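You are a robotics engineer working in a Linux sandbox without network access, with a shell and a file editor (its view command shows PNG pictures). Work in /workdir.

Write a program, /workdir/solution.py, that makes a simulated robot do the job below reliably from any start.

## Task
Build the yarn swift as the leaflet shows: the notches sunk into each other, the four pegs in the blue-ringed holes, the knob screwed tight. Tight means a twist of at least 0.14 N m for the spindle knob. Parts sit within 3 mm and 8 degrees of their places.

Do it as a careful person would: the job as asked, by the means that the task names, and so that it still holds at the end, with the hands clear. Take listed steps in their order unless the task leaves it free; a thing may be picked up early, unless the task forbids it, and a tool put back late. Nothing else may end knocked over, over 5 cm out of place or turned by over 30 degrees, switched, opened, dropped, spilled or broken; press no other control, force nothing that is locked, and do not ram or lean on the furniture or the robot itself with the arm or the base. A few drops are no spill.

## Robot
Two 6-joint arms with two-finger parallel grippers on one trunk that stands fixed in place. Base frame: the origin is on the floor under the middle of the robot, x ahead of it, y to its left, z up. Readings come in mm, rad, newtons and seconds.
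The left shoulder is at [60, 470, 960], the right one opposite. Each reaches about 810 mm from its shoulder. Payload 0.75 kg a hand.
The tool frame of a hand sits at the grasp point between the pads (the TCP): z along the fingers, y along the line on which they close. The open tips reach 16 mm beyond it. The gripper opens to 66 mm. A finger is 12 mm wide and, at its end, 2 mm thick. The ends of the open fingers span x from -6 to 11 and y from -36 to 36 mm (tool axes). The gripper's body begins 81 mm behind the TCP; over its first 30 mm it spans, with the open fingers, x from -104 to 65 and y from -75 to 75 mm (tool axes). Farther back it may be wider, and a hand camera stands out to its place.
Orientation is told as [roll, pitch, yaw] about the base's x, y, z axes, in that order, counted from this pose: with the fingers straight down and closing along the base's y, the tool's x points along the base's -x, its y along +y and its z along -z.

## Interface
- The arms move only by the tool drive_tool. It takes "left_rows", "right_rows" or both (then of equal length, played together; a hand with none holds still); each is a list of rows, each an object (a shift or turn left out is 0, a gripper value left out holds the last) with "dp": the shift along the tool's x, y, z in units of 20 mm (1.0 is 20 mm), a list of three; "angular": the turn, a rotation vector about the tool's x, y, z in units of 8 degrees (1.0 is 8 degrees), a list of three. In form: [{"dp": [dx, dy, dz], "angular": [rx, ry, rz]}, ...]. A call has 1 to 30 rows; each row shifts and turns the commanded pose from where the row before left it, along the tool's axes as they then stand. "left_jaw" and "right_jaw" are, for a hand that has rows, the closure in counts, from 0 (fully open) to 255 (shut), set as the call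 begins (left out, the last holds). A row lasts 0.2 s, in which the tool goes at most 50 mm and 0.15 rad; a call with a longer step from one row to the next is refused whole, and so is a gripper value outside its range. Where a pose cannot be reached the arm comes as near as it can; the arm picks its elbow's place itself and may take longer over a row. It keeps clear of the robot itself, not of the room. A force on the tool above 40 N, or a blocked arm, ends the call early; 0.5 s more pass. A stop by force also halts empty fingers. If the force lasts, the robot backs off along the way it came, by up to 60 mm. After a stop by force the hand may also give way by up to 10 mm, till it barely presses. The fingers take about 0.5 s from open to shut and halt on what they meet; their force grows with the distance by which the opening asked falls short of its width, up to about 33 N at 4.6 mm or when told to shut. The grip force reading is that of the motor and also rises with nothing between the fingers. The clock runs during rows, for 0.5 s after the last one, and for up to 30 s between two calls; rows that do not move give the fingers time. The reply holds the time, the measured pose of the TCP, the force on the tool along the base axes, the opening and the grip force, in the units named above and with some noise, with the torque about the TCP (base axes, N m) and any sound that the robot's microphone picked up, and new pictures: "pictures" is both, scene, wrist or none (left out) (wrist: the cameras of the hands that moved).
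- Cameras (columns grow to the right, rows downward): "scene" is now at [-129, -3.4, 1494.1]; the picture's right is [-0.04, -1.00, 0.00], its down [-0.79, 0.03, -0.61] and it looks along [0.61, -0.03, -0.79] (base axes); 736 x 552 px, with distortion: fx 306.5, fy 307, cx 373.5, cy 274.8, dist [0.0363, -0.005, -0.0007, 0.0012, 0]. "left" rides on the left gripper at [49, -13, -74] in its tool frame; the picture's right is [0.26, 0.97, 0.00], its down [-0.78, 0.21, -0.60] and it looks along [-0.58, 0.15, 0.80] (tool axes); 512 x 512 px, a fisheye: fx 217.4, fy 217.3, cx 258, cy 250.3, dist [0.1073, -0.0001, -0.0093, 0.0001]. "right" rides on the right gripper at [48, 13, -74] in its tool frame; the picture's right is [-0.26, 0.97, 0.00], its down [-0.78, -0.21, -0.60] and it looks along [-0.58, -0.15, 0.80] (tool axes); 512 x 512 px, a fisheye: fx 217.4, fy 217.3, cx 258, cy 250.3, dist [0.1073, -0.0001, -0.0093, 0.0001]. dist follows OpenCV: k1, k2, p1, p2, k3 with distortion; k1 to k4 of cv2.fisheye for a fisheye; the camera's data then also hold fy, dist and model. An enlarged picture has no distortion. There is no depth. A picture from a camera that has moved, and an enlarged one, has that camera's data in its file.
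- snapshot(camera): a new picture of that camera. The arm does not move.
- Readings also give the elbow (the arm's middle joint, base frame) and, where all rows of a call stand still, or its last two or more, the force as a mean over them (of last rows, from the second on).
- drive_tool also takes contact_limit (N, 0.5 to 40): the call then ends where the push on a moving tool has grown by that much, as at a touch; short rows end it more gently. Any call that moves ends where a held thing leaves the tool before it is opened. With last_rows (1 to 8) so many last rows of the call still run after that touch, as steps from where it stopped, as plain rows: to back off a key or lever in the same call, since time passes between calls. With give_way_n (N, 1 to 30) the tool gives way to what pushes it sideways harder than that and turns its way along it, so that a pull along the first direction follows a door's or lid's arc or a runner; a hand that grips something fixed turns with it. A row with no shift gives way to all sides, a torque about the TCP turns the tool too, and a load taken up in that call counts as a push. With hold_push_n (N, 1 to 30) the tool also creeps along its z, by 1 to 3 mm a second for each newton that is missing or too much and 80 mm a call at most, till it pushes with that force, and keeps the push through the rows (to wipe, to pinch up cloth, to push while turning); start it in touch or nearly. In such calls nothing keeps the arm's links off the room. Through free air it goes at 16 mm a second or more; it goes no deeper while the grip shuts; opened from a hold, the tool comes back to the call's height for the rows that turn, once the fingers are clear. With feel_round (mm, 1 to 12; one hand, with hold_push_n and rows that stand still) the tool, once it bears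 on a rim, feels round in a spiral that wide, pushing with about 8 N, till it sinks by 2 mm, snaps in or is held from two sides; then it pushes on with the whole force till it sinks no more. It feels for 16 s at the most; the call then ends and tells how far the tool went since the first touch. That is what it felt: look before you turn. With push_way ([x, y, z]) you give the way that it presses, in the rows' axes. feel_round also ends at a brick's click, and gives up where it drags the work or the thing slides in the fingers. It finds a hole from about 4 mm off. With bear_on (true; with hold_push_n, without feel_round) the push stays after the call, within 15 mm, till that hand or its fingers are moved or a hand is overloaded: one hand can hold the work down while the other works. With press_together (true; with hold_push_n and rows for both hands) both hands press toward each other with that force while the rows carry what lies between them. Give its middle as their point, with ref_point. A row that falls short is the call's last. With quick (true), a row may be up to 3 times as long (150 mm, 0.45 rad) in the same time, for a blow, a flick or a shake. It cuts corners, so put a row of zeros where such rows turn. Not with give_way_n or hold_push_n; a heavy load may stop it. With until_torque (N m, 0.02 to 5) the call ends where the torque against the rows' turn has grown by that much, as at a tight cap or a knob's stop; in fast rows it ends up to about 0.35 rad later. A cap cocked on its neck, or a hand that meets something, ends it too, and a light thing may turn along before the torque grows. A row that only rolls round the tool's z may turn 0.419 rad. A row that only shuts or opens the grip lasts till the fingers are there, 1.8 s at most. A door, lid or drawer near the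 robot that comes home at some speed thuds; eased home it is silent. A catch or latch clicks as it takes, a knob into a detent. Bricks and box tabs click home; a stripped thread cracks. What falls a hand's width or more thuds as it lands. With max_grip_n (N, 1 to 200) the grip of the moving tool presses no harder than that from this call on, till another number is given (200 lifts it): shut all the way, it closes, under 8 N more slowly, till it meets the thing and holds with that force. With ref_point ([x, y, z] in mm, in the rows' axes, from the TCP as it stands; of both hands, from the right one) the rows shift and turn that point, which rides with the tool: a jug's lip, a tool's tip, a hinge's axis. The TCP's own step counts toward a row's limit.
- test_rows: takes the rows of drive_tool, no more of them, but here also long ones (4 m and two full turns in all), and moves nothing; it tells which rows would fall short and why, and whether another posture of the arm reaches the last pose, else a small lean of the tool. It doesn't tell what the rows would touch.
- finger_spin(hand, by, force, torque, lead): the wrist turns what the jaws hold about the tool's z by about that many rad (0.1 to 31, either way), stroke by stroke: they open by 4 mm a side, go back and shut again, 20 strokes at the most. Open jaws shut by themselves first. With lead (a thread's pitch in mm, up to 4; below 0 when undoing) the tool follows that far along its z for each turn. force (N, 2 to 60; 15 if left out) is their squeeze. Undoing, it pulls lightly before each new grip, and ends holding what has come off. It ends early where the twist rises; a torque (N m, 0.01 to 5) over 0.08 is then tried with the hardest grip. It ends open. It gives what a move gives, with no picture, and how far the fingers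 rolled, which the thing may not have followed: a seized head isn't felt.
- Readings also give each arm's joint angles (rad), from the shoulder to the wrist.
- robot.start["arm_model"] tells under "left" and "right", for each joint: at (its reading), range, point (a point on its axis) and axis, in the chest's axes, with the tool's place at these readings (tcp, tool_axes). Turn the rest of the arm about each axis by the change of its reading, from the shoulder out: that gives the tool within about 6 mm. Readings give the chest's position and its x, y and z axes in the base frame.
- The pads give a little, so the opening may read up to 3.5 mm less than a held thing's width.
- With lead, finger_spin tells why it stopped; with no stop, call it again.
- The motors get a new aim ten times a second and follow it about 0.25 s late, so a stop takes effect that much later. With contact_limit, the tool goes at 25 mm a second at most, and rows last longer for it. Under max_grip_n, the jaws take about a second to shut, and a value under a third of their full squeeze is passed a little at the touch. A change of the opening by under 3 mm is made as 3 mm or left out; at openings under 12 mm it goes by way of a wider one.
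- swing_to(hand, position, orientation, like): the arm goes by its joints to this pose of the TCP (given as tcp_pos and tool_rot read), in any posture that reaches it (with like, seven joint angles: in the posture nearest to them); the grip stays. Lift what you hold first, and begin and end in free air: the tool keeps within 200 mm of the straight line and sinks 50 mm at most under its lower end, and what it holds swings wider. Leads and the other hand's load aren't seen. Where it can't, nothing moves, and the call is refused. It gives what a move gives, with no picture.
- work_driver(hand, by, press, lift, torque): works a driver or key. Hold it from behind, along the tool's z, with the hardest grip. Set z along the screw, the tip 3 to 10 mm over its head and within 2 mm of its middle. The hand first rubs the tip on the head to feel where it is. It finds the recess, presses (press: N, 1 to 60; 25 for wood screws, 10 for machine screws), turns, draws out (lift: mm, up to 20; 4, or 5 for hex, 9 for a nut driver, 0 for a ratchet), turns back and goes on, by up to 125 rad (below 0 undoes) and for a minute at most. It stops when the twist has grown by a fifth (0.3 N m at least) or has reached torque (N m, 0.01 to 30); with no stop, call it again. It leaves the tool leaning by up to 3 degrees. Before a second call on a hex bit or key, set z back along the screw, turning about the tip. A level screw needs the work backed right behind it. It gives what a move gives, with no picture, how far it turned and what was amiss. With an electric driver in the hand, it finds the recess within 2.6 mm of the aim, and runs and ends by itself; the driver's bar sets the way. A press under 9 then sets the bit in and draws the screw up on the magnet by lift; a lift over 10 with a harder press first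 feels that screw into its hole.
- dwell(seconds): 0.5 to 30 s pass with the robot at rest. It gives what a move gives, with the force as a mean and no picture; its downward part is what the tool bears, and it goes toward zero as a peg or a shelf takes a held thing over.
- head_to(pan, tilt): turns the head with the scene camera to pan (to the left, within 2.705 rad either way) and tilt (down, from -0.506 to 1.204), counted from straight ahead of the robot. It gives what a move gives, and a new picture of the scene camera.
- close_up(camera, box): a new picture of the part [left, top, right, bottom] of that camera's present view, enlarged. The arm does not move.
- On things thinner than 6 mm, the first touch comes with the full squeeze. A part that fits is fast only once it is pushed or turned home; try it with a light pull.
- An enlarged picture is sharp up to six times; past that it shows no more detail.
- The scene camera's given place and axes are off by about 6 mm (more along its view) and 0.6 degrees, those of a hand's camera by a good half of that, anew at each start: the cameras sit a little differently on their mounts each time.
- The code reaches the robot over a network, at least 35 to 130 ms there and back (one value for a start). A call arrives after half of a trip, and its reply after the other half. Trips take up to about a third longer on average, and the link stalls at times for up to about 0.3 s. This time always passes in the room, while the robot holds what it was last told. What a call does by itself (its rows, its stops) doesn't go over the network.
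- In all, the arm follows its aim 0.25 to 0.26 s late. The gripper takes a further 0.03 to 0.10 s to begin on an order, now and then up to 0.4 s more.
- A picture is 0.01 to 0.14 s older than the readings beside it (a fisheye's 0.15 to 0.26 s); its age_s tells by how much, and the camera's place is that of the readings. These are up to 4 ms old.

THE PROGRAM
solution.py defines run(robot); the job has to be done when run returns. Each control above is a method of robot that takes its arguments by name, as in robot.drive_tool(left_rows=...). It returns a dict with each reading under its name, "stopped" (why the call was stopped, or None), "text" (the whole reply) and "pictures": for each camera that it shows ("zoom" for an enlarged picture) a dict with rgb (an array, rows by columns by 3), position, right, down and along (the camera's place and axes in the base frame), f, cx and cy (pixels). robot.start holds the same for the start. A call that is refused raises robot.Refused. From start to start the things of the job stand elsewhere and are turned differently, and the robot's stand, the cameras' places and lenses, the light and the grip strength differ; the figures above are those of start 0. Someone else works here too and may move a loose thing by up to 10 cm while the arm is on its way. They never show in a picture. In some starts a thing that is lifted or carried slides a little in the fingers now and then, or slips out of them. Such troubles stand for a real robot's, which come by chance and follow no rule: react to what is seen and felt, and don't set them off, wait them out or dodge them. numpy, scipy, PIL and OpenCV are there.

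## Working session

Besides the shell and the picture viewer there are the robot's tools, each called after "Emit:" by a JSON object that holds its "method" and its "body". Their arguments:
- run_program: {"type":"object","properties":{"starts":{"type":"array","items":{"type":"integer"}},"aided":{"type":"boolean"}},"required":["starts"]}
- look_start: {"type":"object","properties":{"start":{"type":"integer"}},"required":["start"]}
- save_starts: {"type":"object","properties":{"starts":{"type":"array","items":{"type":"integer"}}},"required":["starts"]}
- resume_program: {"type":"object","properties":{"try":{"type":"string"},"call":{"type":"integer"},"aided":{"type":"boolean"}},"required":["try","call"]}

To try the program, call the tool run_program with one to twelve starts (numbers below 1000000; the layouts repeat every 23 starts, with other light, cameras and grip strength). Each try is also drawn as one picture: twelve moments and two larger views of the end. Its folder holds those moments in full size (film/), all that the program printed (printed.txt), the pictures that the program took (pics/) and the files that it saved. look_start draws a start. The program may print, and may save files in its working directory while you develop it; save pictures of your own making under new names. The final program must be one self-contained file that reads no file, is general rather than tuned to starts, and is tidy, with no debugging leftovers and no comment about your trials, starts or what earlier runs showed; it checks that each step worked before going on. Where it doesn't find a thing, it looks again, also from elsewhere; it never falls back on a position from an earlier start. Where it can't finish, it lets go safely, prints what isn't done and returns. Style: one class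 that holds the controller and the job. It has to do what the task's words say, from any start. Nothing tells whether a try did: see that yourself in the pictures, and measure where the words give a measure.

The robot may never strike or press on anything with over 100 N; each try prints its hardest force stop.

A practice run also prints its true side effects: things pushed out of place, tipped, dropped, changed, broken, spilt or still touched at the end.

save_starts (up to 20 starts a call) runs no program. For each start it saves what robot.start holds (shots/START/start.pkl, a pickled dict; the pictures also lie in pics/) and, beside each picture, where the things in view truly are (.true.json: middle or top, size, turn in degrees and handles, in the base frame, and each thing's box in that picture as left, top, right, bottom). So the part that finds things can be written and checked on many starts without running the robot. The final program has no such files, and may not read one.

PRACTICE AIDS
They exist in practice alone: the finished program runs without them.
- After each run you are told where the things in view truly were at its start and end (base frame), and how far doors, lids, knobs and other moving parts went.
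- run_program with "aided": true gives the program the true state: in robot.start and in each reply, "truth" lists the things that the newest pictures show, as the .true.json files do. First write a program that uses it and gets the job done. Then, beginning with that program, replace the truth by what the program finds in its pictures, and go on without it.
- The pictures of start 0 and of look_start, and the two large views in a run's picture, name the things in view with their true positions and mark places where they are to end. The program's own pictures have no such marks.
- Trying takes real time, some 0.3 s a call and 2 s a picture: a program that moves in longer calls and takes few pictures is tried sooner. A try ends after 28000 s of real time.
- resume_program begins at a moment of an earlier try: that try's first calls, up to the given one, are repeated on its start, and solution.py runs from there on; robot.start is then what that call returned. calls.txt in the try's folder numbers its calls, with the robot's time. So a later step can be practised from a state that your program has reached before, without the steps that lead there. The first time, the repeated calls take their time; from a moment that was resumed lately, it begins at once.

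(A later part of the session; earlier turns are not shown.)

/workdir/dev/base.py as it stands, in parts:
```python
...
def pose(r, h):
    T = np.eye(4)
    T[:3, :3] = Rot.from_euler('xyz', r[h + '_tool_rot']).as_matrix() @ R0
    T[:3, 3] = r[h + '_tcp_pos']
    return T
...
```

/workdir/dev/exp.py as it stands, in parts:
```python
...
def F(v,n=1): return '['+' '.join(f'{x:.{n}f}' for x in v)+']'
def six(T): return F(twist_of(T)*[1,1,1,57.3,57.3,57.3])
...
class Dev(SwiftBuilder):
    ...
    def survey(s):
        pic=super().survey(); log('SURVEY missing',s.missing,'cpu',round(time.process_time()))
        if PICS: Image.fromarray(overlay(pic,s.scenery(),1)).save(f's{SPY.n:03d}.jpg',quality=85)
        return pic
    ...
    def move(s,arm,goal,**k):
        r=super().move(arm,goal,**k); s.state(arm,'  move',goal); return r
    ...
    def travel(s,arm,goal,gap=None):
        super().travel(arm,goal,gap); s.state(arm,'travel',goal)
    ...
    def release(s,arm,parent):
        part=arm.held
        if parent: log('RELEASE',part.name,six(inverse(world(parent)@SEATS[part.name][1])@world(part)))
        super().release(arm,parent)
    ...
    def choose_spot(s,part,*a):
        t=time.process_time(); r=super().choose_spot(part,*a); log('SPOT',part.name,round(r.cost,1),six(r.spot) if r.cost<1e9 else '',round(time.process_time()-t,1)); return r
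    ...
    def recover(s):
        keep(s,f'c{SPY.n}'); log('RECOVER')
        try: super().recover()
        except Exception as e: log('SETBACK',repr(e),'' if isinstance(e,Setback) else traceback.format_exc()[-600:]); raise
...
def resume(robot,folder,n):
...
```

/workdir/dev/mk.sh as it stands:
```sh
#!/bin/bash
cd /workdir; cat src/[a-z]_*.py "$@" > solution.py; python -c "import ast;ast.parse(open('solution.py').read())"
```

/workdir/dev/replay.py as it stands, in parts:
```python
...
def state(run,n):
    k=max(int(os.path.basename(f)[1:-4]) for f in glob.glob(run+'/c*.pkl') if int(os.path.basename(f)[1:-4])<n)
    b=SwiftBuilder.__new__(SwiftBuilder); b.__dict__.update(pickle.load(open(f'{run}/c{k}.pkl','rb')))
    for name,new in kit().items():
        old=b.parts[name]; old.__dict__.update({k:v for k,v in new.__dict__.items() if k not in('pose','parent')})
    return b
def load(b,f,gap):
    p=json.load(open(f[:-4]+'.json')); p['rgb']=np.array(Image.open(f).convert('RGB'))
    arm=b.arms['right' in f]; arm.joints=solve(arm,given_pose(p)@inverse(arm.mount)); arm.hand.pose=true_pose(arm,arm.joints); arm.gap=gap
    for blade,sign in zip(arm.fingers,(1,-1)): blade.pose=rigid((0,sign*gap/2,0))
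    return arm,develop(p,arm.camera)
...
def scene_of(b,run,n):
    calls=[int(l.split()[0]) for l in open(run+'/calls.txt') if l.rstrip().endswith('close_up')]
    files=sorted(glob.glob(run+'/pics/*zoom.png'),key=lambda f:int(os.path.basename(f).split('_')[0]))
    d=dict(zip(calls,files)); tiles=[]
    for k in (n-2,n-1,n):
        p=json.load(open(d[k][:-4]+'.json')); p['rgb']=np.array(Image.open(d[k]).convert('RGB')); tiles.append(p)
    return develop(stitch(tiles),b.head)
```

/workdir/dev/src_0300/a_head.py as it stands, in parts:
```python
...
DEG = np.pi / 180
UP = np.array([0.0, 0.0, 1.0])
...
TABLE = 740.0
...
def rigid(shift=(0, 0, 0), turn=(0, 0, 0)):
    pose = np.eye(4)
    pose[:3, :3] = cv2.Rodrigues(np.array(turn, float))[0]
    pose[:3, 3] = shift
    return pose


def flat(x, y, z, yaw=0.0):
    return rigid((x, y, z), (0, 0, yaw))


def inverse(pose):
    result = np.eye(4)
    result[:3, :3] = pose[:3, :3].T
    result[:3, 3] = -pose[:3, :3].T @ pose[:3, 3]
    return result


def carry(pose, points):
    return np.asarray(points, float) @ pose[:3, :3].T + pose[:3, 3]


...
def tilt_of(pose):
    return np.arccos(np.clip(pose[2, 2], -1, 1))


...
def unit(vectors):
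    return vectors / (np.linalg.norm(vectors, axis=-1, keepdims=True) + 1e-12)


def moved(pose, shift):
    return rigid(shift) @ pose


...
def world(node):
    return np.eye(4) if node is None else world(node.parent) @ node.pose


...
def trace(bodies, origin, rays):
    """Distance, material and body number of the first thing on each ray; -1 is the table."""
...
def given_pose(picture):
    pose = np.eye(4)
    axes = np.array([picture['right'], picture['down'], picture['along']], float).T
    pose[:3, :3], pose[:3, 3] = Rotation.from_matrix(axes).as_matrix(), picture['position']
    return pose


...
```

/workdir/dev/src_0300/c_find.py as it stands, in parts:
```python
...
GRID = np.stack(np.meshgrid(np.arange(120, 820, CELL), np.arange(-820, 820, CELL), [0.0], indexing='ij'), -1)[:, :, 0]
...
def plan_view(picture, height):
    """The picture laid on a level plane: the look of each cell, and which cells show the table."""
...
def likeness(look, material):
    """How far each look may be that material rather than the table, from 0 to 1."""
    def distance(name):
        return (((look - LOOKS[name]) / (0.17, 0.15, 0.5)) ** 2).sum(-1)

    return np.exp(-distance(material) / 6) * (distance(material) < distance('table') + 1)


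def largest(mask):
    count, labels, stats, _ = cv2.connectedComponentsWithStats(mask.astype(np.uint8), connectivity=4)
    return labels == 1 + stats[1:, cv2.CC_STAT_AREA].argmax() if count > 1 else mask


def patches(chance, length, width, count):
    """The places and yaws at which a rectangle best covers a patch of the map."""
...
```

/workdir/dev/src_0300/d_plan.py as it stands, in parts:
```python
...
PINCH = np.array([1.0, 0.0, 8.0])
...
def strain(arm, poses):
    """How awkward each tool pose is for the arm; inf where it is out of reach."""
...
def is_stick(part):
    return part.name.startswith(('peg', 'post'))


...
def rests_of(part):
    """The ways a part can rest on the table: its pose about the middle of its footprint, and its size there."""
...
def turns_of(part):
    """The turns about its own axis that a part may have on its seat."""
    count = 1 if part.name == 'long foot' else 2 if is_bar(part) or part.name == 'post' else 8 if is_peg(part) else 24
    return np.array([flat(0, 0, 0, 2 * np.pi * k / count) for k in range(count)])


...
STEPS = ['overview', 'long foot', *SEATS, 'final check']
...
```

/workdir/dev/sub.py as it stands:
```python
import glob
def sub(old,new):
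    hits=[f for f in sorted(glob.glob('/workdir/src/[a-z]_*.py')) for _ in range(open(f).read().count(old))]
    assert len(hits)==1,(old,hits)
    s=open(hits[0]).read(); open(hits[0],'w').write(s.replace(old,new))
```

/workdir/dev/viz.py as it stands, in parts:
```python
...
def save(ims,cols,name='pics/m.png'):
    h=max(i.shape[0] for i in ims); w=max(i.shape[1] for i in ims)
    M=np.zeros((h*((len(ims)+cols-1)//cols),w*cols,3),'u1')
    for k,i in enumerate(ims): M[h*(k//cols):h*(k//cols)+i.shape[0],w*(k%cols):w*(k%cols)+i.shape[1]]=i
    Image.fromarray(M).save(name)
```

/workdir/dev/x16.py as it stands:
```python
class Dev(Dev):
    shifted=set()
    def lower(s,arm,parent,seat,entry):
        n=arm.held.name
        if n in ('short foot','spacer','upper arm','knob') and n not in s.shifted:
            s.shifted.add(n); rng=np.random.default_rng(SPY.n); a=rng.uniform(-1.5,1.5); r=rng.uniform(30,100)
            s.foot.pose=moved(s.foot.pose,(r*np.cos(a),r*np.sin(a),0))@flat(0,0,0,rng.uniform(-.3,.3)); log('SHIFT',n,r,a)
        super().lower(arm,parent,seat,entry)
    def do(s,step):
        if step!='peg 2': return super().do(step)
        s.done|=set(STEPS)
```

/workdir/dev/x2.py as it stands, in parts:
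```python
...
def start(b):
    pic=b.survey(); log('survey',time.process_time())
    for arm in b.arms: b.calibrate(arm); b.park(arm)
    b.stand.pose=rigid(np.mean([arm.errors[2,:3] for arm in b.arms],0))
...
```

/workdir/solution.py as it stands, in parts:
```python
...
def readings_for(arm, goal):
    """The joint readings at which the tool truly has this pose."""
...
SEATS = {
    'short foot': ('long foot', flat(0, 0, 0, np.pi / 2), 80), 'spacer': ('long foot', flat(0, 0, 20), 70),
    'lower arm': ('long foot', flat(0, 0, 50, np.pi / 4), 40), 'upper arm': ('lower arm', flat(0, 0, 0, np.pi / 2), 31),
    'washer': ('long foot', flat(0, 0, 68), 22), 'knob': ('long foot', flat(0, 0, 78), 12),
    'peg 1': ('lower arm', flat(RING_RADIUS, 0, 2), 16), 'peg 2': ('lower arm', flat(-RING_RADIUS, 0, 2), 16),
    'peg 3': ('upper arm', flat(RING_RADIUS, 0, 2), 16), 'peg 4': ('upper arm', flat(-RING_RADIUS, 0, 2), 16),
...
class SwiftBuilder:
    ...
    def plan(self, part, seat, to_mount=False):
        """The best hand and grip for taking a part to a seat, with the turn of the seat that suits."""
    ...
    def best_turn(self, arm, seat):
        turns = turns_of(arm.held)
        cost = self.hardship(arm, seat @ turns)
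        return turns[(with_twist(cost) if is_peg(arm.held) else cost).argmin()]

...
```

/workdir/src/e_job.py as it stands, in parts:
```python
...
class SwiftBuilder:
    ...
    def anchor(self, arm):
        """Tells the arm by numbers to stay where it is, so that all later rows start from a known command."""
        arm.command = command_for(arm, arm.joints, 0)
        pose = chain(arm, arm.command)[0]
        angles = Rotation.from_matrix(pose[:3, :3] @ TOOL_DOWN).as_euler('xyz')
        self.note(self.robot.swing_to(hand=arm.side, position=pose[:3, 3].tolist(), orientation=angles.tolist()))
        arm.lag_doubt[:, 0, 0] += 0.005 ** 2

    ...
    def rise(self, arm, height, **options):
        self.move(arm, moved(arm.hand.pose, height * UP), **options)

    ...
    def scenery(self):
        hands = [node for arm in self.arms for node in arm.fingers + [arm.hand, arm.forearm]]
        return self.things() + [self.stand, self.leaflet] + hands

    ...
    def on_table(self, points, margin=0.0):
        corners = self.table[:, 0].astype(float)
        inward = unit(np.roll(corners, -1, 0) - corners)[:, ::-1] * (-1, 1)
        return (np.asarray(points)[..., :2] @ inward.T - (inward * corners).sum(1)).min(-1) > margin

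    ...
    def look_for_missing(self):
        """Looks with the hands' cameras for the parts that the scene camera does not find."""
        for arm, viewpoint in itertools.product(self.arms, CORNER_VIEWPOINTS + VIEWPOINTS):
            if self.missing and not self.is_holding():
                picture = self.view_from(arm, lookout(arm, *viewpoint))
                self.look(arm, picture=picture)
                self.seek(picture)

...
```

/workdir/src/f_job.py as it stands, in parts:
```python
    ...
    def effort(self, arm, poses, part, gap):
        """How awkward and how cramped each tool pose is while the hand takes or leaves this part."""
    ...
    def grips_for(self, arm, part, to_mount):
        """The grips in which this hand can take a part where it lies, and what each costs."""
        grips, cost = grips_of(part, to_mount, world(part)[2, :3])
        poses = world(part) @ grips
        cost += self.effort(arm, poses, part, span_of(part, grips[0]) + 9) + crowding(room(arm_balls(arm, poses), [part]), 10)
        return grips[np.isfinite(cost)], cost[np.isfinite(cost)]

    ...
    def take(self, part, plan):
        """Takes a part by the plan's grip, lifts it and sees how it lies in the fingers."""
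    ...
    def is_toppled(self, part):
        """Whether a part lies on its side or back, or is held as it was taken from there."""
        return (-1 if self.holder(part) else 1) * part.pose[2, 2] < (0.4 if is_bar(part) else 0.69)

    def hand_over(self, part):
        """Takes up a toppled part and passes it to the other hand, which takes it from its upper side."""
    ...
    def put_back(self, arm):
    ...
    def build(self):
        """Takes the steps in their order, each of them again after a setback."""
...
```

```bash
cd /workdir && sed -n 62,90p src/c_find.py; cat > dev/t24.py <<'E'
from replay import *
run='/workdir/runs/066_start162'; b=state(run,128); pic=scene_of(b,run,133); p=b.foot
look,seen,_=plan_view(pic,TABLE+10); ch=likeness(look,'walnut')*seen*b.on_table(GRID,-10); eye=world(b.head)[:3,3]
c2=ch.copy(); cells=ch>0.1; c2[cells]*=trace(b.scenery(),eye,unit(GRID[cells]+(TABLE+10)*UP-eye))[2]<0
Image.fromarray((np.vstack([ch[::-1,::-1],c2[::-1,::-1]])*255).astype(np.uint8)).save('/tmp/v.png')
print([(round(s,2),six(q)) for s,q in patches(c2,320,36,8)])
E
cd dev && python t24.py
```

```text
    return np.exp(-distance(material) / 6) * (distance(material) < distance('table') + 1)


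def largest(mask):
    count, labels, stats, _ = cv2.connectedComponentsWithStats(mask.astype(np.uint8), connectivity=4)
    return labels == 1 + stats[1:, cv2.CC_STAT_AREA].argmax() if count > 1 else mask


def patches(chance, length, width, count):
    """The places and yaws at which a rectangle best covers a patch of the map."""
    chance = cv2.resize(chance.astype(np.float32), None, fx=0.5, fy=0.5, interpolation=cv2.INTER_AREA)
    reach = int(length / 4 / CELL) + 4
    x, y = np.mgrid[-reach:reach + 1, -reach:reach + 1] * 2 * CELL
    yaws = np.linspace(0, np.pi, 1 if length < 1.3 * width else 48, endpoint=False)
    scores = []
    for yaw in yaws:
        outside = np.maximum(np.abs(x * np.cos(yaw) + y * np.sin(yaw)) - length / 2,
                             np.abs(y * np.cos(yaw) - x * np.sin(yaw)) - width / 2)
        inner, ring = outside < -2, (outside > 4) & (outside < 12)
        scores.append(cv2.filter2D(chance, -1, inner / inner.sum() - ring / ring.sum(), borderType=cv2.BORDER_CONSTANT))
    best, yaws = np.max(scores, 0), yaws[np.argmax(scores, 0)]
    found = []
    for _ in range(count):
        row, column = np.unravel_index(best.argmax(), best.shape)
        if best[row, column] > 0.12:
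            found.append((best[row, column], flat(*GRID[2 * row, 2 * column, :2] + CELL / 2, 0, yaws[row, column])))
        cv2.circle(best, (int(column), int(row)), max(reach // 2, 6), 0, -1)
    return found
[(np.float32(0.65), '[389.0 -743.0 0.0 0.0 0.0 0.0]'), (np.float32(0.59), '[661.0 -747.0 0.0 0.0 0.0 0.0]'), (np.float32(0.59), '[565.0 -743.0 0.0 0.0 0.0 0.0]'), (np.float32(0.53), '[477.0 -747.0 0.0 0.0 0.0 0.0]'), (np.float32(0.53), '[373.0 -63.0 0.0 0.0 0.0 90.0]'), (np.float32(0.48), '[373.0 29.0 0.0 0.0 0.0 90.0]'), (np.float32(0.47), '[297.0 -743.0 0.0 0.0 0.0 0.0]'), (np.float32(0.45), '[753.0 -747.0 0.0 0.0 0.0 0.0]')]
```

View /tmp/v.png

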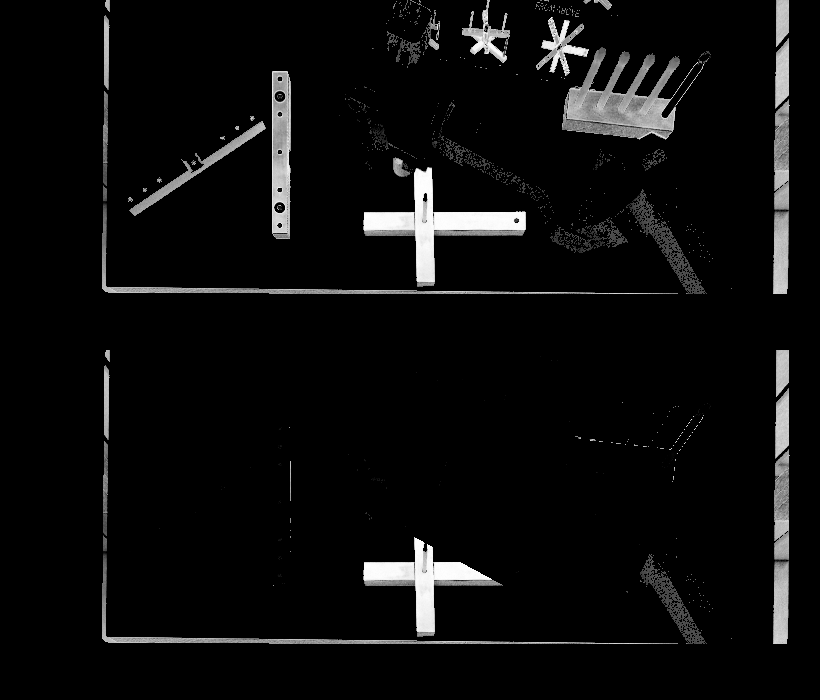

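```bash
cd /workdir && python - <<'E'
import sys; sys.path.insert(0,'dev')
from sub import sub
sub("""        \"\"\"The table's outline and the place of the leaflet.\"\"\"
        look, seen, green = plan_view(picture, TABLE)
        self.table = cv2.convexHull(GRID[largest(green)][:, :2].astype(np.float32))
""","""        \"\"\"Finds the table's outline, in the scene camera's axes, and the place of the leaflet.\"\"\"
        look, seen, green = plan_view(picture, TABLE)
        corners = cv2.convexHull(GRID[largest(green)][:, :2].astype(np.float32))[:, 0]
        self.table = carry(inverse(self.head.pose), np.column_stack([corners, np.full(len(corners), TABLE)]))
""")
sub("""        corners = self.table[:, 0].astype(float)
""","""        eye, rays = self.head.pose[:3, 3], self.table @ self.head.pose[:3, :3].T
        corners = (eye + rays * (TABLE - eye[2]) / rays[:, 2:])[:, :2]
""")
sub("""patches(chance, length, width, 3):""","""patches(chance, length, width, 5 if self.done and tilt_of(rest) < 1 else 3):""")
sub("""            self.anchor(arm)
        self.survey()
        self.look_for_missing()
        self.done -=""","""            self.anchor(arm)
        self.survey()
        for arm in self.arms:
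            if arm.held and self.foot.name in self.missing:
                self.put_back(arm)
                self.survey()
        self.look_for_missing()
        self.done -=""")
E
python - <<'E'
import sys; sys.path.insert(0,'/workdir/dev')
from replay import *
for n in (29,61,84,128,170):
    b=state('/workdir/runs/066_start162',n); print(n,six(b.head.pose))
import json; print(six(given_pose(json.load(open('/workdir/runs/066_start162/pics/187_scene.json')))))
for s in (163,164,165,168,171,174):
    b=state(f'/workdir/runs/064_start{s}',1000);a=state(f'/workdir/runs/064_start{s}',40); print(s,six(inverse(a.head.pose)@b.head.pose))
E
dev/mk.sh dev/exp.py dev/x16.py
```

```text
29 [-130.4 -6.3 1494.6 -104.6 105.2 -36.1]
61 [-130.4 -6.3 1494.6 -104.6 105.2 -36.1]
84 [-128.4 -6.1 1495.2 -104.5 105.2 -36.0]
128 [-128.3 -6.8 1494.7 -104.4 105.3 -35.9]
170 [-128.4 -6.5 1493.6 -104.4 105.2 -36.0]
[-128.0 0.0 1495.2 -105.2 105.2 -36.5]
163 [0.4 -1.1 -0.5 -0.1 -0.1 0.0]
164 [-0.7 0.9 0.3 0.1 0.1 -0.0]
165 [-0.2 -0.5 -1.0 -0.0 0.0 -0.1]
168 [0.4 -0.4 0.4 -0.0 -0.0 0.0]
171 [0.0 -0.2 -0.9 -0.0 -0.0 -0.0]
174 [1.0 -3.1 -1.6 -0.2 -0.1 0.1]
```

Emit:
{"method": "run_program", "body": {"starts": [162,170], "aided": true}}

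```text
start 162: the program ran to its end; ended at 633 s after 350 calls; force stops 0; side effects: none; picture: runs/067_start162/film.png
truly, at the start (base frame, mm): long swift foot middle [437.0, -93.0, 785.0], turned -14.0 degrees; short swift foot middle [452.0, 125.0, 750.0], turned -19.0 degrees; tall spacer middle [605.0, -222.0, 755.0], turned -146.0 degrees; lower swift arm middle [490.0, 446.0, 749.0], turned 125.0 degrees; upper swift arm middle [506.0, 270.0, 749.0], turned 1.0 degrees; nylon washer middle [367.0, -406.0, 745.0], turned 141.0 degrees; skein peg middle [601.0, -315.0, 802.0], turned -96.0 degrees; skein peg middle [597.0, -358.0, 802.0], turned -96.0 degrees; skein peg middle [593.0, -401.0, 802.0], turned -96.0 degrees; skein peg middle [588.0, -444.0, 802.0], turned -96.0 degrees; yarn guide post middle [584.0, -486.0, 810.0], turned -96.0 degrees; spindle knob middle [451.0, -378.0, 751.0], turned 118.0 degrees
truly, at the end (base frame, mm): long swift foot middle [366.0, -59.0, 785.0], turned -93.0 degrees; short swift foot middle [367.0, -20.0, 750.0], turned 177.0 degrees; tall spacer middle [367.0, -20.0, 775.0], turned -150.0 degrees; lower swift arm middle [368.0, -20.0, 799.0], turned -50.0 degrees; upper swift arm middle [368.0, -20.0, 799.0], turned 40.0 degrees; nylon washer middle [368.0, -19.0, 813.0], turned -163.0 degrees; skein peg middle [438.0, -104.0, 847.0], turned -51.0 degrees; skein peg middle [596.0, -358.0, 802.0], turned -96.0 degrees; skein peg middle [592.0, -401.0, 802.0], turned -96.0 degrees; skein peg middle [588.0, -444.0, 802.0], turned -96.0 degrees; yarn guide post middle [584.0, -486.0, 810.0], turned -96.0 degrees; spindle knob middle [367.0, -19.0, 830.0], turned -49.0 degrees
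short foot: the long foot is not where it was
spacer: the long foot is not where it was
upper arm: there is no free way for the left hand
knob: the long foot is not where it was
The swift is built.

start 170: the program ran to its end; ended at 669 s after 340 calls; force stops 0; side effects: none; picture: runs/067_start170/film.png
truly, at the start (base frame, mm): long swift foot middle [409.0, -12.0, 785.0], turned -62.0 degrees; short swift foot middle [379.0, 274.0, 750.0], turned 172.0 degrees; tall spacer middle [365.0, -207.0, 755.0], turned 158.0 degrees; lower swift arm middle [324.0, 443.0, 749.0], turned 9.0 degrees; upper swift arm middle [377.0, 343.0, 749.0], turned 0.0 degrees; nylon washer middle [189.0, 25.0, 745.0], turned -109.0 degrees; skein peg middle [503.0, -207.0, 802.0], turned -68.0 degrees; skein peg middle [519.0, -247.0, 802.0], turned -68.0 degrees; skein peg middle [535.0, -287.0, 802.0], turned -68.0 degrees; skein peg middle [551.0, -327.0, 802.0], turned -68.0 degrees; yarn guide post middle [567.0, -367.0, 810.0], turned -68.0 degrees; spindle knob middle [313.0, -379.0, 751.0], turned -77.0 degrees; peg block middle [535.0, -287.0, 752.0], turned -68.0 degrees; swift leaflet middle [719.0, -38.0, 873.0], turned -89.0 degrees
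truly, at the end (base frame, mm): long swift foot middle [349.0, -31.0, 785.0], turned -113.0 degrees; short swift foot middle [364.0, 5.0, 750.0], turned -22.0 degrees; tall spacer middle [364.0, 6.0, 775.0], turned 45.0 degrees; lower swift arm middle [365.0, 6.0, 799.0], turned -67.0 degrees; upper swift arm middle [365.0, 6.0, 799.0], turned -157.0 degrees; nylon washer middle [364.0, 6.0, 813.0], turned -78.0 degrees; skein peg middle [407.0, -94.0, 847.0], turned -65.0 degrees; skein peg middle [520.0, -247.0, 802.0], turned -68.0 degrees; skein peg middle [535.0, -287.0, 802.0], turned -69.0 degrees; skein peg middle [551.0, -327.0, 802.0], turned -69.0 degrees; yarn guide post middle [567.0, -367.0, 810.0], turned -69.0 degrees; spindle knob middle [364.0, 5.0, 830.0], turned -39.0 degrees
short foot: the long foot is not where it was
spacer: there is no free way for the right hand
upper arm: the long foot is not where it was
knob: there is no free way for the right hand
The swift is built.
```

```bash
cd /workdir && cat > dev/x17.py <<'E'
class Dev(Dev):
    last=None
    def do(s,step):
        if step!=s.last: return super().do(step)
        s.done|=set(STEPS)
def run(robot):
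    early=robot.start['t']<300
    b=resume(robot,'064_start162',86 if early else 290)
    b.table=carry(inverse(b.head.pose),np.column_stack([b.table[:,0],np.full(len(b.table),TABLE)]))
    name='spacer' if early else 'peg 1'; b.last='lower arm' if early else 'peg 2'; p=b.parts[name]; arm=b.arms[1]
    grips,cost=b.grips_for(arm,p,True); lean=np.arccos(-grips[:,2,2])/DEG
    k=(cost+100*(np.abs(lean-44)>3)).argmin(); b.take(p,SimpleNamespace(cost=1,arm=arm,grip=grips[k]))
    rest=rests_of(p)[-1][0]
    goals=np.array([flat(400,-380,TABLE+8,y*DEG)@rest@flat(0,0,0,r*DEG)@inverse(p.pose) for y in range(0,360,15) for r in range(0,360,5)])
    g=goals[(strain(arm,goals)+20*goals[:,2,2]).argmin()]
    b.travel(arm,moved(g,90*UP)); b.move(arm,g); b.release(arm,None); b.rise(arm,60)
    p.parent,p.pose=arm.source; b.missing.add(name); b.recover(); b.build()
E
dev/mk.sh dev/exp.py dev/x17.py
```

```text
(no output)
```

Emit:
{"method": "resume_program", "body": {"try": "runs/064_start162", "call": 86}}

```text
start 162: the program ran to its end; ended at 319 s after 77 calls; force stops 0; side effects: none; picture: runs/068_start162/film.png
truly, at the start (base frame, mm): long swift foot middle [437.0, -93.0, 785.0], turned -14.0 degrees; short swift foot middle [452.0, 125.0, 750.0], turned -19.0 degrees; tall spacer middle [605.0, -222.0, 755.0], turned -146.0 degrees; lower swift arm middle [490.0, 446.0, 749.0], turned 125.0 degrees; upper swift arm middle [506.0, 270.0, 749.0], turned 1.0 degrees; nylon washer middle [367.0, -406.0, 745.0], turned 141.0 degrees; skein peg middle [601.0, -315.0, 802.0], turned -96.0 degrees; skein peg middle [597.0, -358.0, 802.0], turned -96.0 degrees; skein peg middle [593.0, -401.0, 802.0], turned -96.0 degrees; skein peg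 middle [588.0, -444.0, 802.0], turned -96.0 degrees; yarn guide post middle [584.0, -486.0, 810.0], turned -96.0 degrees; spindle knob middle [451.0, -378.0, 751.0], turned 118.0 degrees
truly, at the end (base frame, mm): long swift foot middle [373.0, -54.0, 785.0], turned -91.0 degrees; short swift foot middle [373.0, -14.0, 750.0], turned 179.0 degrees; tall spacer middle [374.0, -15.0, 775.0], turned 18.0 degrees; lower swift arm middle [490.0, 446.0, 749.0], turned 125.0 degrees; upper swift arm middle [506.0, 270.0, 749.0], turned 1.0 degrees; nylon washer middle [367.0, -406.0, 745.0], turned 141.0 degrees; skein peg middle [604.0, -315.0, 802.0], turned -96.0 degrees; skein peg middle [599.0, -358.0, 802.0], turned -96.0 degrees; skein peg middle [595.0, -401.0, 802.0], turned -96.0 degrees; skein peg middle [590.0, -444.0, 802.0], turned -96.0 degrees; yarn guide post middle [585.0, -486.0, 810.0], turned -96.0 degrees; spindle knob middle [451.0, -378.0, 751.0], turned 118.0 degrees
The swift is built.
```

Emit:
{"method": "resume_program", "body": {"try": "runs/064_start162", "call": 290}}

```text
start 162: the program crashed; ended at 555 s after 14 calls; force stops 1, the hardest at 60 N; side effects: sw peg4 is still touched; picture: runs/069_start162/film.png
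truly, at the start (base frame, mm): long swift foot middle [437.0, -93.0, 785.0], turned -14.0 degrees; short swift foot middle [452.0, 125.0, 750.0], turned -19.0 degrees; tall spacer middle [605.0, -222.0, 755.0], turned -146.0 degrees; lower swift arm middle [490.0, 446.0, 749.0], turned 125.0 degrees; upper swift arm middle [506.0, 270.0, 749.0], turned 1.0 degrees; nylon washer middle [367.0, -406.0, 745.0], turned 141.0 degrees; skein peg middle [601.0, -315.0, 802.0], turned -96.0 degrees; skein peg middle [597.0, -358.0, 802.0], turned -96.0 degrees; skein peg middle [593.0, -401.0, 802.0], turned -96.0 degrees; skein peg middle [588.0, -444.0, 802.0], turned -96.0 degrees; yarn guide post middle [584.0, -486.0, 810.0], turned -96.0 degrees; spindle knob middle [451.0, -378.0, 751.0], turned 118.0 degrees
truly, at the end (base frame, mm): long swift foot middle [359.0, -70.0, 785.0], turned -95.0 degrees; short swift foot middle [363.0, -30.0, 750.0], turned 175.0 degrees; tall spacer middle [363.0, -30.0, 775.0], turned -166.0 degrees; lower swift arm middle [363.0, -30.0, 799.0], turned -50.0 degrees; upper swift arm middle [363.0, -31.0, 799.0], turned 40.0 degrees; nylon washer middle [363.0, -30.0, 813.0], turned -164.0 degrees; skein peg middle [601.0, -315.0, 802.0], turned -96.0 degrees; skein peg middle [597.0, -358.0, 802.0], turned -96.0 degrees; skein peg middle [592.0, -401.0, 802.0], turned -96.0 degrees; skein peg middle [411.0, -367.0, 852.0], turned 16.0 degrees; yarn guide post middle [583.0, -486.0, 810.0], turned -96.0 degrees; spindle knob middle [363.0, -30.0, 830.0], turned -53.0 degrees; peg block middle [592.0, -401.0, 752.0], turned -96.0 degrees; swift leaflet middle [783.0, -170.0, 873.0], turned -101.0 degrees
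Traceback (most recent call last):
  File "solution.py", line 2146, in run
    b.travel(arm,moved(g,90*UP)); b.move(arm,g); b.release(arm,None); b.rise(arm,60)
                                  ~~~~~~^^^^^^^
  File "solution.py", line 2060, in move
    r=super().move(arm,goal,**k); s.state(arm,'  move',goal); return r
  File "solution.py", line 1032, in move
    self.drive(arm, [readings_for(arm, pose) for pose in between(arm.hand.pose, goal, step)], free=free)
    ~~~~~~~~~~^^^^^^^^^^^^^^^^^^^^^^^^^^^^^^^^^^^^^^^^^^^^^^^^^^^^^^^^^^^^^^^^^^^^^^^^^^^^^^^^^^^^^^^^^^
  File "solution.py", line 1026, in drive
    raise Setback(f'the {arm.side} hand was stopped on its way')
<run_path>.Setback: the right hand was stopped on its way
```

```bash
cd /workdir && tail -5 runs/069_start162/out.txt | cut -c1-330; python -c "
from PIL import Image; import glob
f=sorted(glob.glob('runs/069_start162/film/*.png'))[-1]; im=Image.open(f); im.thumbnail((900,700)); im.save('/tmp/v.png')"
```

```text
[299]   gap  F [-4 -1 1] gap 12.6
[300]   move [0.2 0.9 2.0 -0.0 -0.2 -0.2] F [-0 1 -3] gap 12.6
[301] look right hand [0.0 0.1 0.0 -0.0 -0.0 -0.0] | peg 1 0.98 [0.3 0.0 0.3 -0.0 -0.4 0.0] | lower arm 0.00 [0.0 0.0 0.0 0.0 0.0 0.0] 
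[302] travel [3.8 -0.6 5.0 -0.5 0.6 0.2] F [-10 2 18] gap 12.6
[303]   ! drive_tool ['stopped in row 3 (right hand): the force on the tool passed its limit at 60 N (the readings are from after the stop); the commanded pose is now the measured one']
```

View /tmp/v.png

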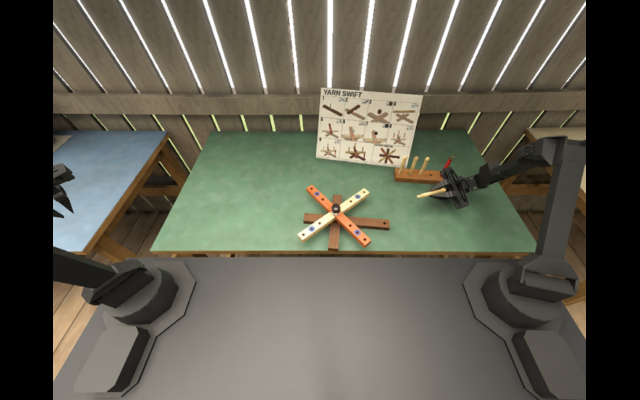

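```bash
cd /workdir && python - <<'E'
s=open('dev/x17.py').read()
a=s.index("    rest=rests_of"); b=s.index("    b.travel(arm,moved(g,90")
s=s[:a]+"""    goals=np.array([flat(400,-380,TABLE+3,y*DEG)@rigid(turn=(0,0.5,0))@flat(0,0,0,r*DEG)@inverse(p.pose) for y in range(0,360,15) for r in range(0,360,5)])
    g=goals[(b.effort(arm,goals,p,30)+20*goals[:,2,2]).argmin()]
"""+s[b:]
open('dev/x17.py','w').write(s)
E
dev/mk.sh dev/exp.py dev/x17.py
```

```text
(no output)
```

Emit:
{"method": "resume_program", "body": {"try": "runs/064_start162", "call": 290}}

```text
start 162: the program ran to its end; ended at 648 s after 87 calls; force stops 0; side effects: sw peg4 is still touched; picture: runs/070_start162/film.png
truly, at the start (base frame, mm): long swift foot middle [437.0, -93.0, 785.0], turned -14.0 degrees; short swift foot middle [452.0, 125.0, 750.0], turned -19.0 degrees; tall spacer middle [605.0, -222.0, 755.0], turned -146.0 degrees; lower swift arm middle [490.0, 446.0, 749.0], turned 125.0 degrees; upper swift arm middle [506.0, 270.0, 749.0], turned 1.0 degrees; nylon washer middle [367.0, -406.0, 745.0], turned 141.0 degrees; skein peg middle [601.0, -315.0, 802.0], turned -96.0 degrees; skein peg middle [597.0, -358.0, 802.0], turned -96.0 degrees; skein peg middle [593.0, -401.0, 802.0], turned -96.0 degrees; skein peg middle [588.0, -444.0, 802.0], turned -96.0 degrees; yarn guide post middle [584.0, -486.0, 810.0], turned -96.0 degrees; spindle knob middle [451.0, -378.0, 751.0], turned 118.0 degrees
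truly, at the end (base frame, mm): long swift foot middle [359.0, -70.0, 785.0], turned -95.0 degrees; short swift foot middle [363.0, -30.0, 750.0], turned 175.0 degrees; tall spacer middle [363.0, -30.0, 775.0], turned -166.0 degrees; lower swift arm middle [363.0, -30.0, 799.0], turned -50.0 degrees; upper swift arm middle [363.0, -31.0, 799.0], turned 40.0 degrees; nylon washer middle [363.0, -30.0, 813.0], turned -164.0 degrees; skein peg middle [601.0, -315.0, 802.0], turned -96.0 degrees; skein peg middle [597.0, -358.0, 802.0], turned -96.0 degrees; skein peg middle [592.0, -401.0, 802.0], turned -96.0 degrees; skein peg middle [381.0, 43.0, 1043.0], turned 111.0 degrees; yarn guide post middle [583.0, -486.0, 810.0], turned -96.0 degrees; spindle knob middle [363.0, -30.0, 830.0], turned -53.0 degrees
peg 1: there is no free way for the left hand
peg 1: there is no free way for the left hand
peg 1: there is no free way for the left hand
peg 1: there is no free way for the left hand
peg 1: there is no free way for the left hand
peg 1: there is no free way for the left hand
peg 1: there is no free way for the left hand
peg 1: there is no free way for the left hand
The left hand is not clear: there is no free way for the left hand
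The left hand is not clear: there is no free way for the left hand
The left hand is not clear: there is no free way for the left hand
Not done: peg 1, peg 2, peg 3, peg 4, post, final check
```

```bash
cd /workdir && grep -v "locate" runs/070_start162/out.txt | awk '/RECOVER/{f=1} f' | head -40 | cut -c1-200; python -c "
from PIL import Image; import glob
f=sorted(glob.glob('runs/070_start162/film/*.png'))[-1]; im=Image.open(f); im.thumbnail((900,700)); im.save('/tmp/v.png')"
```

```text
[307] RECOVER
[309]   move [-0.3 -0.0 0.6 -0.1 -0.0 -0.2] F [-1 0 -2] gap 25.4
[310]   move [-0.3 -0.1 0.5 -0.1 0.1 -0.2] F [-0 -0 -2] gap 25.4
[312] travel [-0.9 2.3 0.1 0.2 0.0 -0.2] F [2 -1 0] gap 25.4
[316] TURNS [-0.5 -0.2 -0.0 0.0 0.0 0.1] 45.3
[316] SURVEY missing set() cpu 5
[316] STEP peg 1 t 572.5
[316] TAKE peg 1 right cost 0.0 at [-2 -0 24] z [1.00 0.00 -0.00] cpu 5
[317] travel [-1.7 0.4 -1.7 -0.2 -0.1 0.6] F [-4 -1 1] gap 38.4
[318] look right hand [0.2 0.3 0.7 -0.0 0.1 -0.0] | peg 1 0.99 [-0.0 -0.7 0.6 -0.7 -0.0 0.0] | lower arm 0.00 [0.0 0.0 0.0 0.0 0.0 0.0] 
[319]   move [1.0 0.3 -0.8 0.0 0.1 -0.1] F [-3 -1 2] gap 38.4
[320] look right hand [0.1 0.0 0.2 0.0 0.0 -0.0] | peg 1 0.96 [-0.0 -0.0 0.2 0.1 -0.0 -0.0] | lower arm 0.00 [0.0 0.0 0.0 0.0 0.0 0.0] 
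[321]   move [1.2 0.3 0.6 0.0 -0.2 0.1] F [1 0 2] gap 38.4
[322]   move [-0.0 -0.8 0.3 -0.2 0.1 -0.1] F [2 1 -1] gap 38.4
[323]   gap  F [2 0 -1] gap 12.6
[324]   move [0.3 -0.9 0.1 0.1 0.3 -0.1] F [-1 -1 -2] gap 12.6
[325] look right hand [-0.1 0.0 -0.1 0.0 0.0 0.0] | peg 1 0.98 [0.1 0.0 -1.2 -0.0 -0.9 -0.0] | lower arm 0.20 [-0.0 -0.0 -0.0 0.0 0.0 -0.7] 
[326] travel [-0.1 1.2 0.4 -0.2 -0.1 0.0] F [1 0 -3] gap 12.6
[328] travel [-0.6 -3.9 -1.8 0.4 0.5 -0.2] F [-2 1 -0] gap 37.6
[329]   move [-0.6 1.8 -0.2 0.1 0.2 -0.3] F [-3 2 -1] gap 37.6
[330]   move [0.0 -0.1 -0.3 0.2 -0.1 0.1] F [-2 2 0] gap 37.6
[331]   gap  F [-3 4 1] gap 12.6
[332]   gap  F [2 2 -0] gap 36.5
[333]   move [0.4 -4.3 1.1 0.0 -0.1 -0.2] F [3 2 1] gap 36.5
[335] travel [2.7 -0.5 -0.2 -0.1 -0.3 0.3] F [3 -1 0] gap 36.5
[335] LOWERED 0 calls
[335] SETBACK Setback('there is no free way for the left hand') 
[335] RECOVER
[341] TURNS [0.2 -0.3 -0.0 -0.0 -0.0 -0.0] 45.3
[341] SURVEY missing set() cpu 7
[341] STEP peg 1 t 623.6
[341] LOWERED 0 calls
[341] SETBACK Setback('there is no free way for the left hand') 
[341] RECOVER
[347] TURNS [-0.0 0.0 -0.0 -0.0 0.0 -0.0] 45.3
[347] SURVEY missing set() cpu 9
[347] STEP peg 1 t 627.6
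[347] LOWERED 0 calls
[347] SETBACK Setback('there is no free way for the left hand') 
[347] RECOVER
```

View /tmp/v.png

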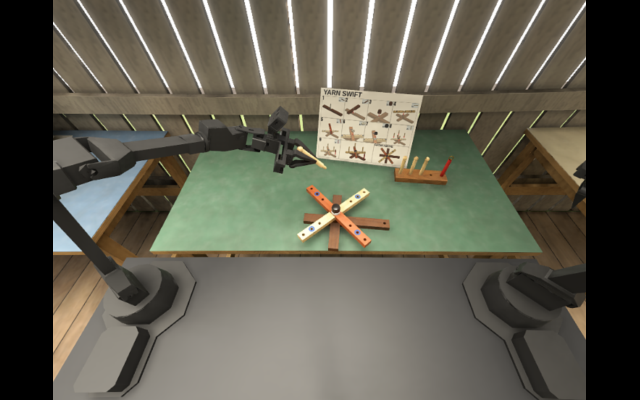

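```bash
cd /workdir && cat > dev/t25.py <<'E'
from replay import *
import solution
b=state('/workdir/runs/070_start162',342); arm=b.arms[0]; p=arm.held; parent,seat,entry=SEATS[p.name]; parent=b.parts[parent]
seat=seat@b.best_turn(arm,world(parent)@seat); goal=world(parent)@moved(seat,36*UP)@inverse(p.pose)
print(arm.joints,readings_for(arm,goal),arm.lowest,arm.highest,b.plan(p,world(parent)@SEATS[p.name][1],True).cost)
cl=b.clearance
def c(arm,poses,gap):
    d=cl(arm,poses,gap); print(np.round(d[::3]).astype(int), poses[:,2,3].max().round()); return d
b.clearance=c; b.drive=lambda *a:print('drive')
b.travel(arm,goal)
E
cd dev && python t25.py 2>&1 | tail -16 | cut -c1-200
```

```text
[ 30  30  30  30  30   8 -10] 1046.0
[30 30 30 30 30 13 -8] 1046.0
[ 30  30  30  30  30  29  -4 -10] 1046.0
[30 30 30 30 30 30 16 -8] 1046.0
[ 30  30  30  30  30  30  30  -5 -10] 1046.0
[30 30 30 30 30 30 30 20 -7] 1047.0
[30 30 30 30 30 30 30 30 22 -8] 1086.0
[30 30 30 30 30 30 30 30 30 26 -9] 1136.0
[30 30 30 30 30 30 30 30 30 30 30 10 -8] 1186.0
Traceback (most recent call last):
  File "/workdir/dev/t25.py", line 10, in <module>
    b.travel(arm,goal)
    ~~~~~~~~^^^^^^^^^^
  File "/workdir/solution.py", line 1101, in travel
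    raise Setback(f'there is no free way for the {arm.side} hand')
solution.Setback: there is no free way for the left hand
```

```bash
cd /workdir/dev && cat >> t25.py <<'E'
E
sed -i 's/^cl=b.clearance/S=world(parent)@SEATS[p.name][1]; print(b.hardship(arm,S@turns_of(p)), six(p.pose)); print(np.array([readings_for(arm,S@t@inverse(p.pose)) for t in turns_of(p)]))\ncl=b.clearance/' t25.py; python t25.py 2>/dev/null | head -10 | cut -c1-200
```

```text
[-0.66 -1.16  1.57 -1.38  0.82  1.81] [-0.93 -0.14 -0.   -0.3   1.97  2.23] [-3.05 -3.19  0.2  -3.05  0.2  -3.06] [ 3.05 -0.15  2.91  3.05  2.2   3.05] inf
[550. 550. 550. 550. 550. 550. 550. 550.] [22.7 0.1 53.2 -176.0 -0.1 37.3]
[[-1.   -0.09 -0.   -0.02  2.06  3.02]
 [-0.93 -0.1  -0.   -0.29  1.92  2.25]
 [-0.9  -0.1  -0.   -0.38  1.64  1.53]
 [-0.94 -0.11 -0.   -0.24  1.36  0.75]
 [-1.04 -0.12 -0.    0.11  1.27 -0.15]
 [-1.12 -0.11 -0.    0.39  1.45 -1.01]
 [-1.13 -0.1  -0.    0.45  1.76 -1.74]
 [-1.08 -0.09 -0.    0.28  2.   -2.47]]
```

```bash
cd /workdir && python - <<'E'
import sys; sys.path.insert(0,'dev')
from sub import sub
sub("""points = [(0, 0, z) for z in (24, 86)] if is_stick(part) else [(0, 0, part.high[2] / 2)]""",
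"""heights = (part.high[2] / 2,) if not is_stick(part) else (50, 70) if to_mount else (24, 86)""")
sub("""        ways = [(point + 2 * up, heading, sign * lean, 0) for point in points""","""        ways = [(height * UP + 2 * up, heading, sign * lean, 0) for height in heights""")
sub("""        if is_stick(part) and self.is_toppled(part):
            self.hand_over(part)""","""        if is_stick(part) and self.is_toppled(part) and not np.isfinite(self.plan(part, seat, True).cost):
            self.hand_over(part)""")
sub("""            elif holder or self.is_toppled(part) or not is_stick(part) and 9 < plan.cost > self.choose_spot(part).cost:""",
"""            elif not is_stick(part) and (holder or self.is_toppled(part) or 9 < plan.cost > self.choose_spot(part).cost):""")
sub("""                if arm.held and (attempt or is_stick(arm.held)):""","""                if arm.held and (attempt + is_stick(arm.held)) % 2:""")
E
dev/mk.sh dev/exp.py dev/x17.py; grep -n "^def tool_pose" -A6 src/a_head.py; cat > dev/t25.py <<'E'
from replay import *
b=state('/workdir/runs/070_start162',317); p=b.parts['peg 1']; print(six(p.pose), p.pose[2,:3]); rest=rests_of(p)[0][0]
for x,y in ((400,-380),(300,-300),(520,-200),(400,300)):
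  for name in ('peg 1','peg 2','peg 3','peg 4'):
    parent,seat,entry=SEATS[name]; out=[]
    for yaw in range(0,360,45):
        p.pose=flat(x,y,TABLE,yaw*DEG)@rest; out.append(b.plan(p,world(b.parts[parent])@seat,True).cost)
    print(x,y,name,F(out))
E
cd dev; python t25.py
```

```text
84:def tool_pose(position, heading, lean=0.0):
85-    """A tool whose camera is on the side opposite to heading; its fingers lean toward heading."""
86-    pose = flat(*position, heading) @ rigid(turn=(0, -lean, 0))
87-    pose[:3, :3] = pose[:3, :3] @ TOOL_DOWN
88-    return pose
89-
90-
[405.2 -376.2 747.0 -23.0 87.9 23.0] [-1. -0.  0.]
400 -380 peg 1 [0.5 0.5 0.4 0.9 2.5 2.1 0.6 0.4]
400 -380 peg 2 [1.8 1.4 1.4 1.5 2.8 2.4 1.5 1.4]
400 -380 peg 3 [3.5 3.3 3.3 3.6 5.2 5.1 3.4 3.3]
400 -380 peg 4 [0.8 0.8 0.5 0.9 2.5 2.1 0.7 0.5]
300 -300 peg 1 [0.5 0.5 0.5 0.8 3.7 13.7 1.5 0.5]
300 -300 peg 2 [1.4 1.4 3.4 inf inf inf 1.8 1.4]
300 -300 peg 3 [3.3 3.3 5.3 9.1 inf inf 4.0 3.3]
300 -300 peg 4 [0.8 0.8 0.6 0.9 3.8 13.8 1.4 0.6]
520 -200 peg 1 [2.7 10.1 1.1 2.8 1.0 0.4 0.4 0.7]
520 -200 peg 2 [inf inf inf inf inf 6.1 1.6 inf]
520 -200 peg 3 [inf inf inf inf inf 7.8 3.3 inf]
520 -200 peg 4 [4.0 11.4 2.4 2.8 3.4 0.5 0.5 0.7]
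400 300 peg 1 [4.4 4.4 4.5 5.2 5.1 4.4 4.4 4.4]
400 300 peg 2 [0.9 0.4 0.9 1.3 1.3 0.8 0.4 0.9]
400 300 peg 3 [3.7 3.6 3.6 4.5 4.5 3.5 3.6 3.7]
400 300 peg 4 [1.9 1.9 2.0 3.8 3.7 2.0 1.9 1.9]
```

Emit:
{"method": "resume_program", "body": {"try": "runs/064_start162", "call": 290}}

```text
start 162: the program ran to its end; ended at 668 s after 95 calls; force stops 0; side effects: none; picture: runs/071_start162/film.png
truly, at the start (base frame, mm): long swift foot middle [437.0, -93.0, 785.0], turned -14.0 degrees; short swift foot middle [452.0, 125.0, 750.0], turned -19.0 degrees; tall spacer middle [605.0, -222.0, 755.0], turned -146.0 degrees; lower swift arm middle [490.0, 446.0, 749.0], turned 125.0 degrees; upper swift arm middle [506.0, 270.0, 749.0], turned 1.0 degrees; nylon washer middle [367.0, -406.0, 745.0], turned 141.0 degrees; skein peg middle [601.0, -315.0, 802.0], turned -96.0 degrees; skein peg middle [597.0, -358.0, 802.0], turned -96.0 degrees; skein peg middle [593.0, -401.0, 802.0], turned -96.0 degrees; skein peg middle [588.0, -444.0, 802.0], turned -96.0 degrees; yarn guide post middle [584.0, -486.0, 810.0], turned -96.0 degrees; spindle knob middle [451.0, -378.0, 751.0], turned 118.0 degrees
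truly, at the end (base frame, mm): long swift foot middle [359.0, -70.0, 785.0], turned -95.0 degrees; short swift foot middle [363.0, -30.0, 750.0], turned 175.0 degrees; tall spacer middle [363.0, -30.0, 775.0], turned -166.0 degrees; lower swift arm middle [363.0, -30.0, 799.0], turned -50.0 degrees; upper swift arm middle [363.0, -31.0, 799.0], turned 40.0 degrees; nylon washer middle [363.0, -30.0, 813.0], turned -164.0 degrees; skein peg middle [601.0, -315.0, 802.0], turned -96.0 degrees; skein peg middle [596.0, -358.0, 802.0], turned -96.0 degrees; skein peg middle [592.0, -401.0, 802.0], turned -96.0 degrees; skein peg middle [290.0, 166.0, 795.0], turned 102.0 degrees; yarn guide post middle [582.0, -486.0, 810.0], turned -96.0 degrees; spindle knob middle [363.0, -30.0, 830.0], turned -53.0 degrees
peg 1: there is no free way for the left hand
peg 1: there is no free way for the left hand
peg 1: there is no free way for the left hand
peg 1: there is no free way for the left hand
peg 1: there is no free way for the left hand
peg 1: there is no free way for the left hand
peg 1: there is no free way for the left hand
peg 1: there is no free way for the left hand
The left hand is not clear: there is no free way for the left hand
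Not done: peg 1, peg 2, peg 3, peg 4, post, final check
```

```bash
cd /workdir && grep -v "locate" runs/071_start162/out.txt | awk '/RECOVER/{f=1} f' | grep -E "TAKE|SETB|LOWER" | head -5 | cut -c1-200; cat > dev/t25.py <<'E'
from replay import *
b=state('/workdir/runs/071_start162',317); p=b.parts['peg 1']; print(six(p.pose), p.pose[2,:3]); rest=rests_of(p)[0][0]
parent,seat,entry=SEATS[p.name]; S=world(b.parts[parent])@seat
pl=b.plan(p,S,True); print(pl.cost)
for arm in b.arms:
    g,c=b.grips_for(arm,p,True); print(arm.side,[(F(carry(x,PINCH),0),F(x[:3,2],2),round(y,1)) for x,y in zip(g,c)])
E
cd dev; python t25.py
```

```text
[316] TAKE peg 1 right cost 0.0 at [-2 0 24] z [1.00 0.00 -0.00] cpu 5
[333] LOWERED 0 calls
[333] SETBACK Setback('there is no free way for the left hand') 
[339] LOWERED 0 calls
[339] SETBACK Setback('there is no free way for the left hand') 
[404.5 -379.1 747.0 -9.9 89.6 9.9] [-1.  0.  0.]
inf
left []
right [('[-2 0 50]', '[1.00 0.00 -0.00]', np.float64(0.0)), ('[-3 0 50]', '[0.97 0.00 0.24]', np.float64(2.1)), ('[-2 0 50]', '[0.74 -0.00 0.67]', np.float64(10.5)), ('[-2 0 70]', '[1.00 0.00 -0.00]', np.float64(2.3)), ('[-3 0 70]', '[0.97 0.00 0.24]', np.float64(1.1)), ('[-2 0 70]', '[0.74 -0.00 0.67]', np.float64(10.7))]
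```

```bash
cd /workdir/dev && cat >> t25.py <<'E'
arm=b.arms[1]; g,c=b.grips_for(arm,p,True)
print(b.effort(arm,(S@turns_of(p)@g[:,None]).reshape(-1,4,4),p,20).reshape(len(g),-1))
print(strain(arm,(S@turns_of(p)@g[:,None]).reshape(-1,4,4)).reshape(len(g),-1))
for yaw in (0,12,45):
    p.pose=flat(400,-380,TABLE,yaw*DEG)@rest; pl=b.plan(p,S,True); print(six(p.pose),pl.cost,pl.arm.side,F(carry(pl.grip,PINCH)),F(pl.grip[:3,2]))
E
python t25.py | tail -15; grep -n "def rests_of" -A12 ../src/d_plan.py
```

```text
[[ inf  inf  inf 1.14  inf  inf  inf  inf]
 [ inf  inf  inf 5.81  inf  inf  inf  inf]
 [ inf  inf  inf  inf  inf  inf  inf  inf]
 [ inf  inf  inf 1.04  inf  inf  inf  inf]
 [ inf  inf  inf 1.52  inf  inf  inf  inf]
 [ inf  inf  inf  inf  inf  inf  inf  inf]]
[[ inf 0.88  inf 1.14  inf  inf  inf  inf]
 [ inf 1.11  inf 1.9   inf  inf  inf  inf]
 [ inf  inf  inf  inf  inf  inf  inf  inf]
 [ inf 0.78  inf 1.04 0.35  inf  inf  inf]
 [ inf 1.04  inf 1.52  inf  inf  inf  inf]
 [ inf  inf  inf  inf  inf  inf  inf  inf]]
[345.5 -380.0 747.0 0.0 90.0 0.0] 0.517489702718732 right [-2.6 0.0 70.0] [1.0 0.0 -0.2]
[346.7 -391.3 747.0 -9.4 89.6 9.4] 0.517489702718732 right [-2.6 0.0 70.0] [1.0 0.0 -0.2]
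[361.5 -418.5 747.0 -35.2 84.9 35.2] 0.517489702718732 right [-2.6 0.0 70.0] [1.0 0.0 -0.2]
112:def rests_of(part):
113-    """The ways a part can rest on the table: its pose about the middle of its footprint, and its size there."""
114-    (x0, _, _), (x1, _, height), width = part.low, part.high, width_of(part)
115-    rests = [] if is_stick(part) else [(rigid((-(x0 + x1) / 2, 0, 0)), (x1 - x0, width, min(height, 24)))]
116-    if is_stick(part) or part.name in ('spacer', 'knob'):
117-        rests.append((rigid((-height / 2, 0, width / 2), (0, np.pi / 2, 0)), (height, width, width)))
118-    for quarters in (1, -1, 2)[:2 if part.name == 'long foot' else 3 * is_bar(part)]:
119-        size = (x1 - x0, width, part.top) if quarters == 2 else (x1 - x0, part.top, width)
120-        rests.append((rigid((-(x0 + x1) / 2, 0, (size[2] - part.top) / 2)) @ rolled(part, quarters), size))
121-    return rests
122-
123-
124-def grips_of(part, to_mount, up=UP):
```

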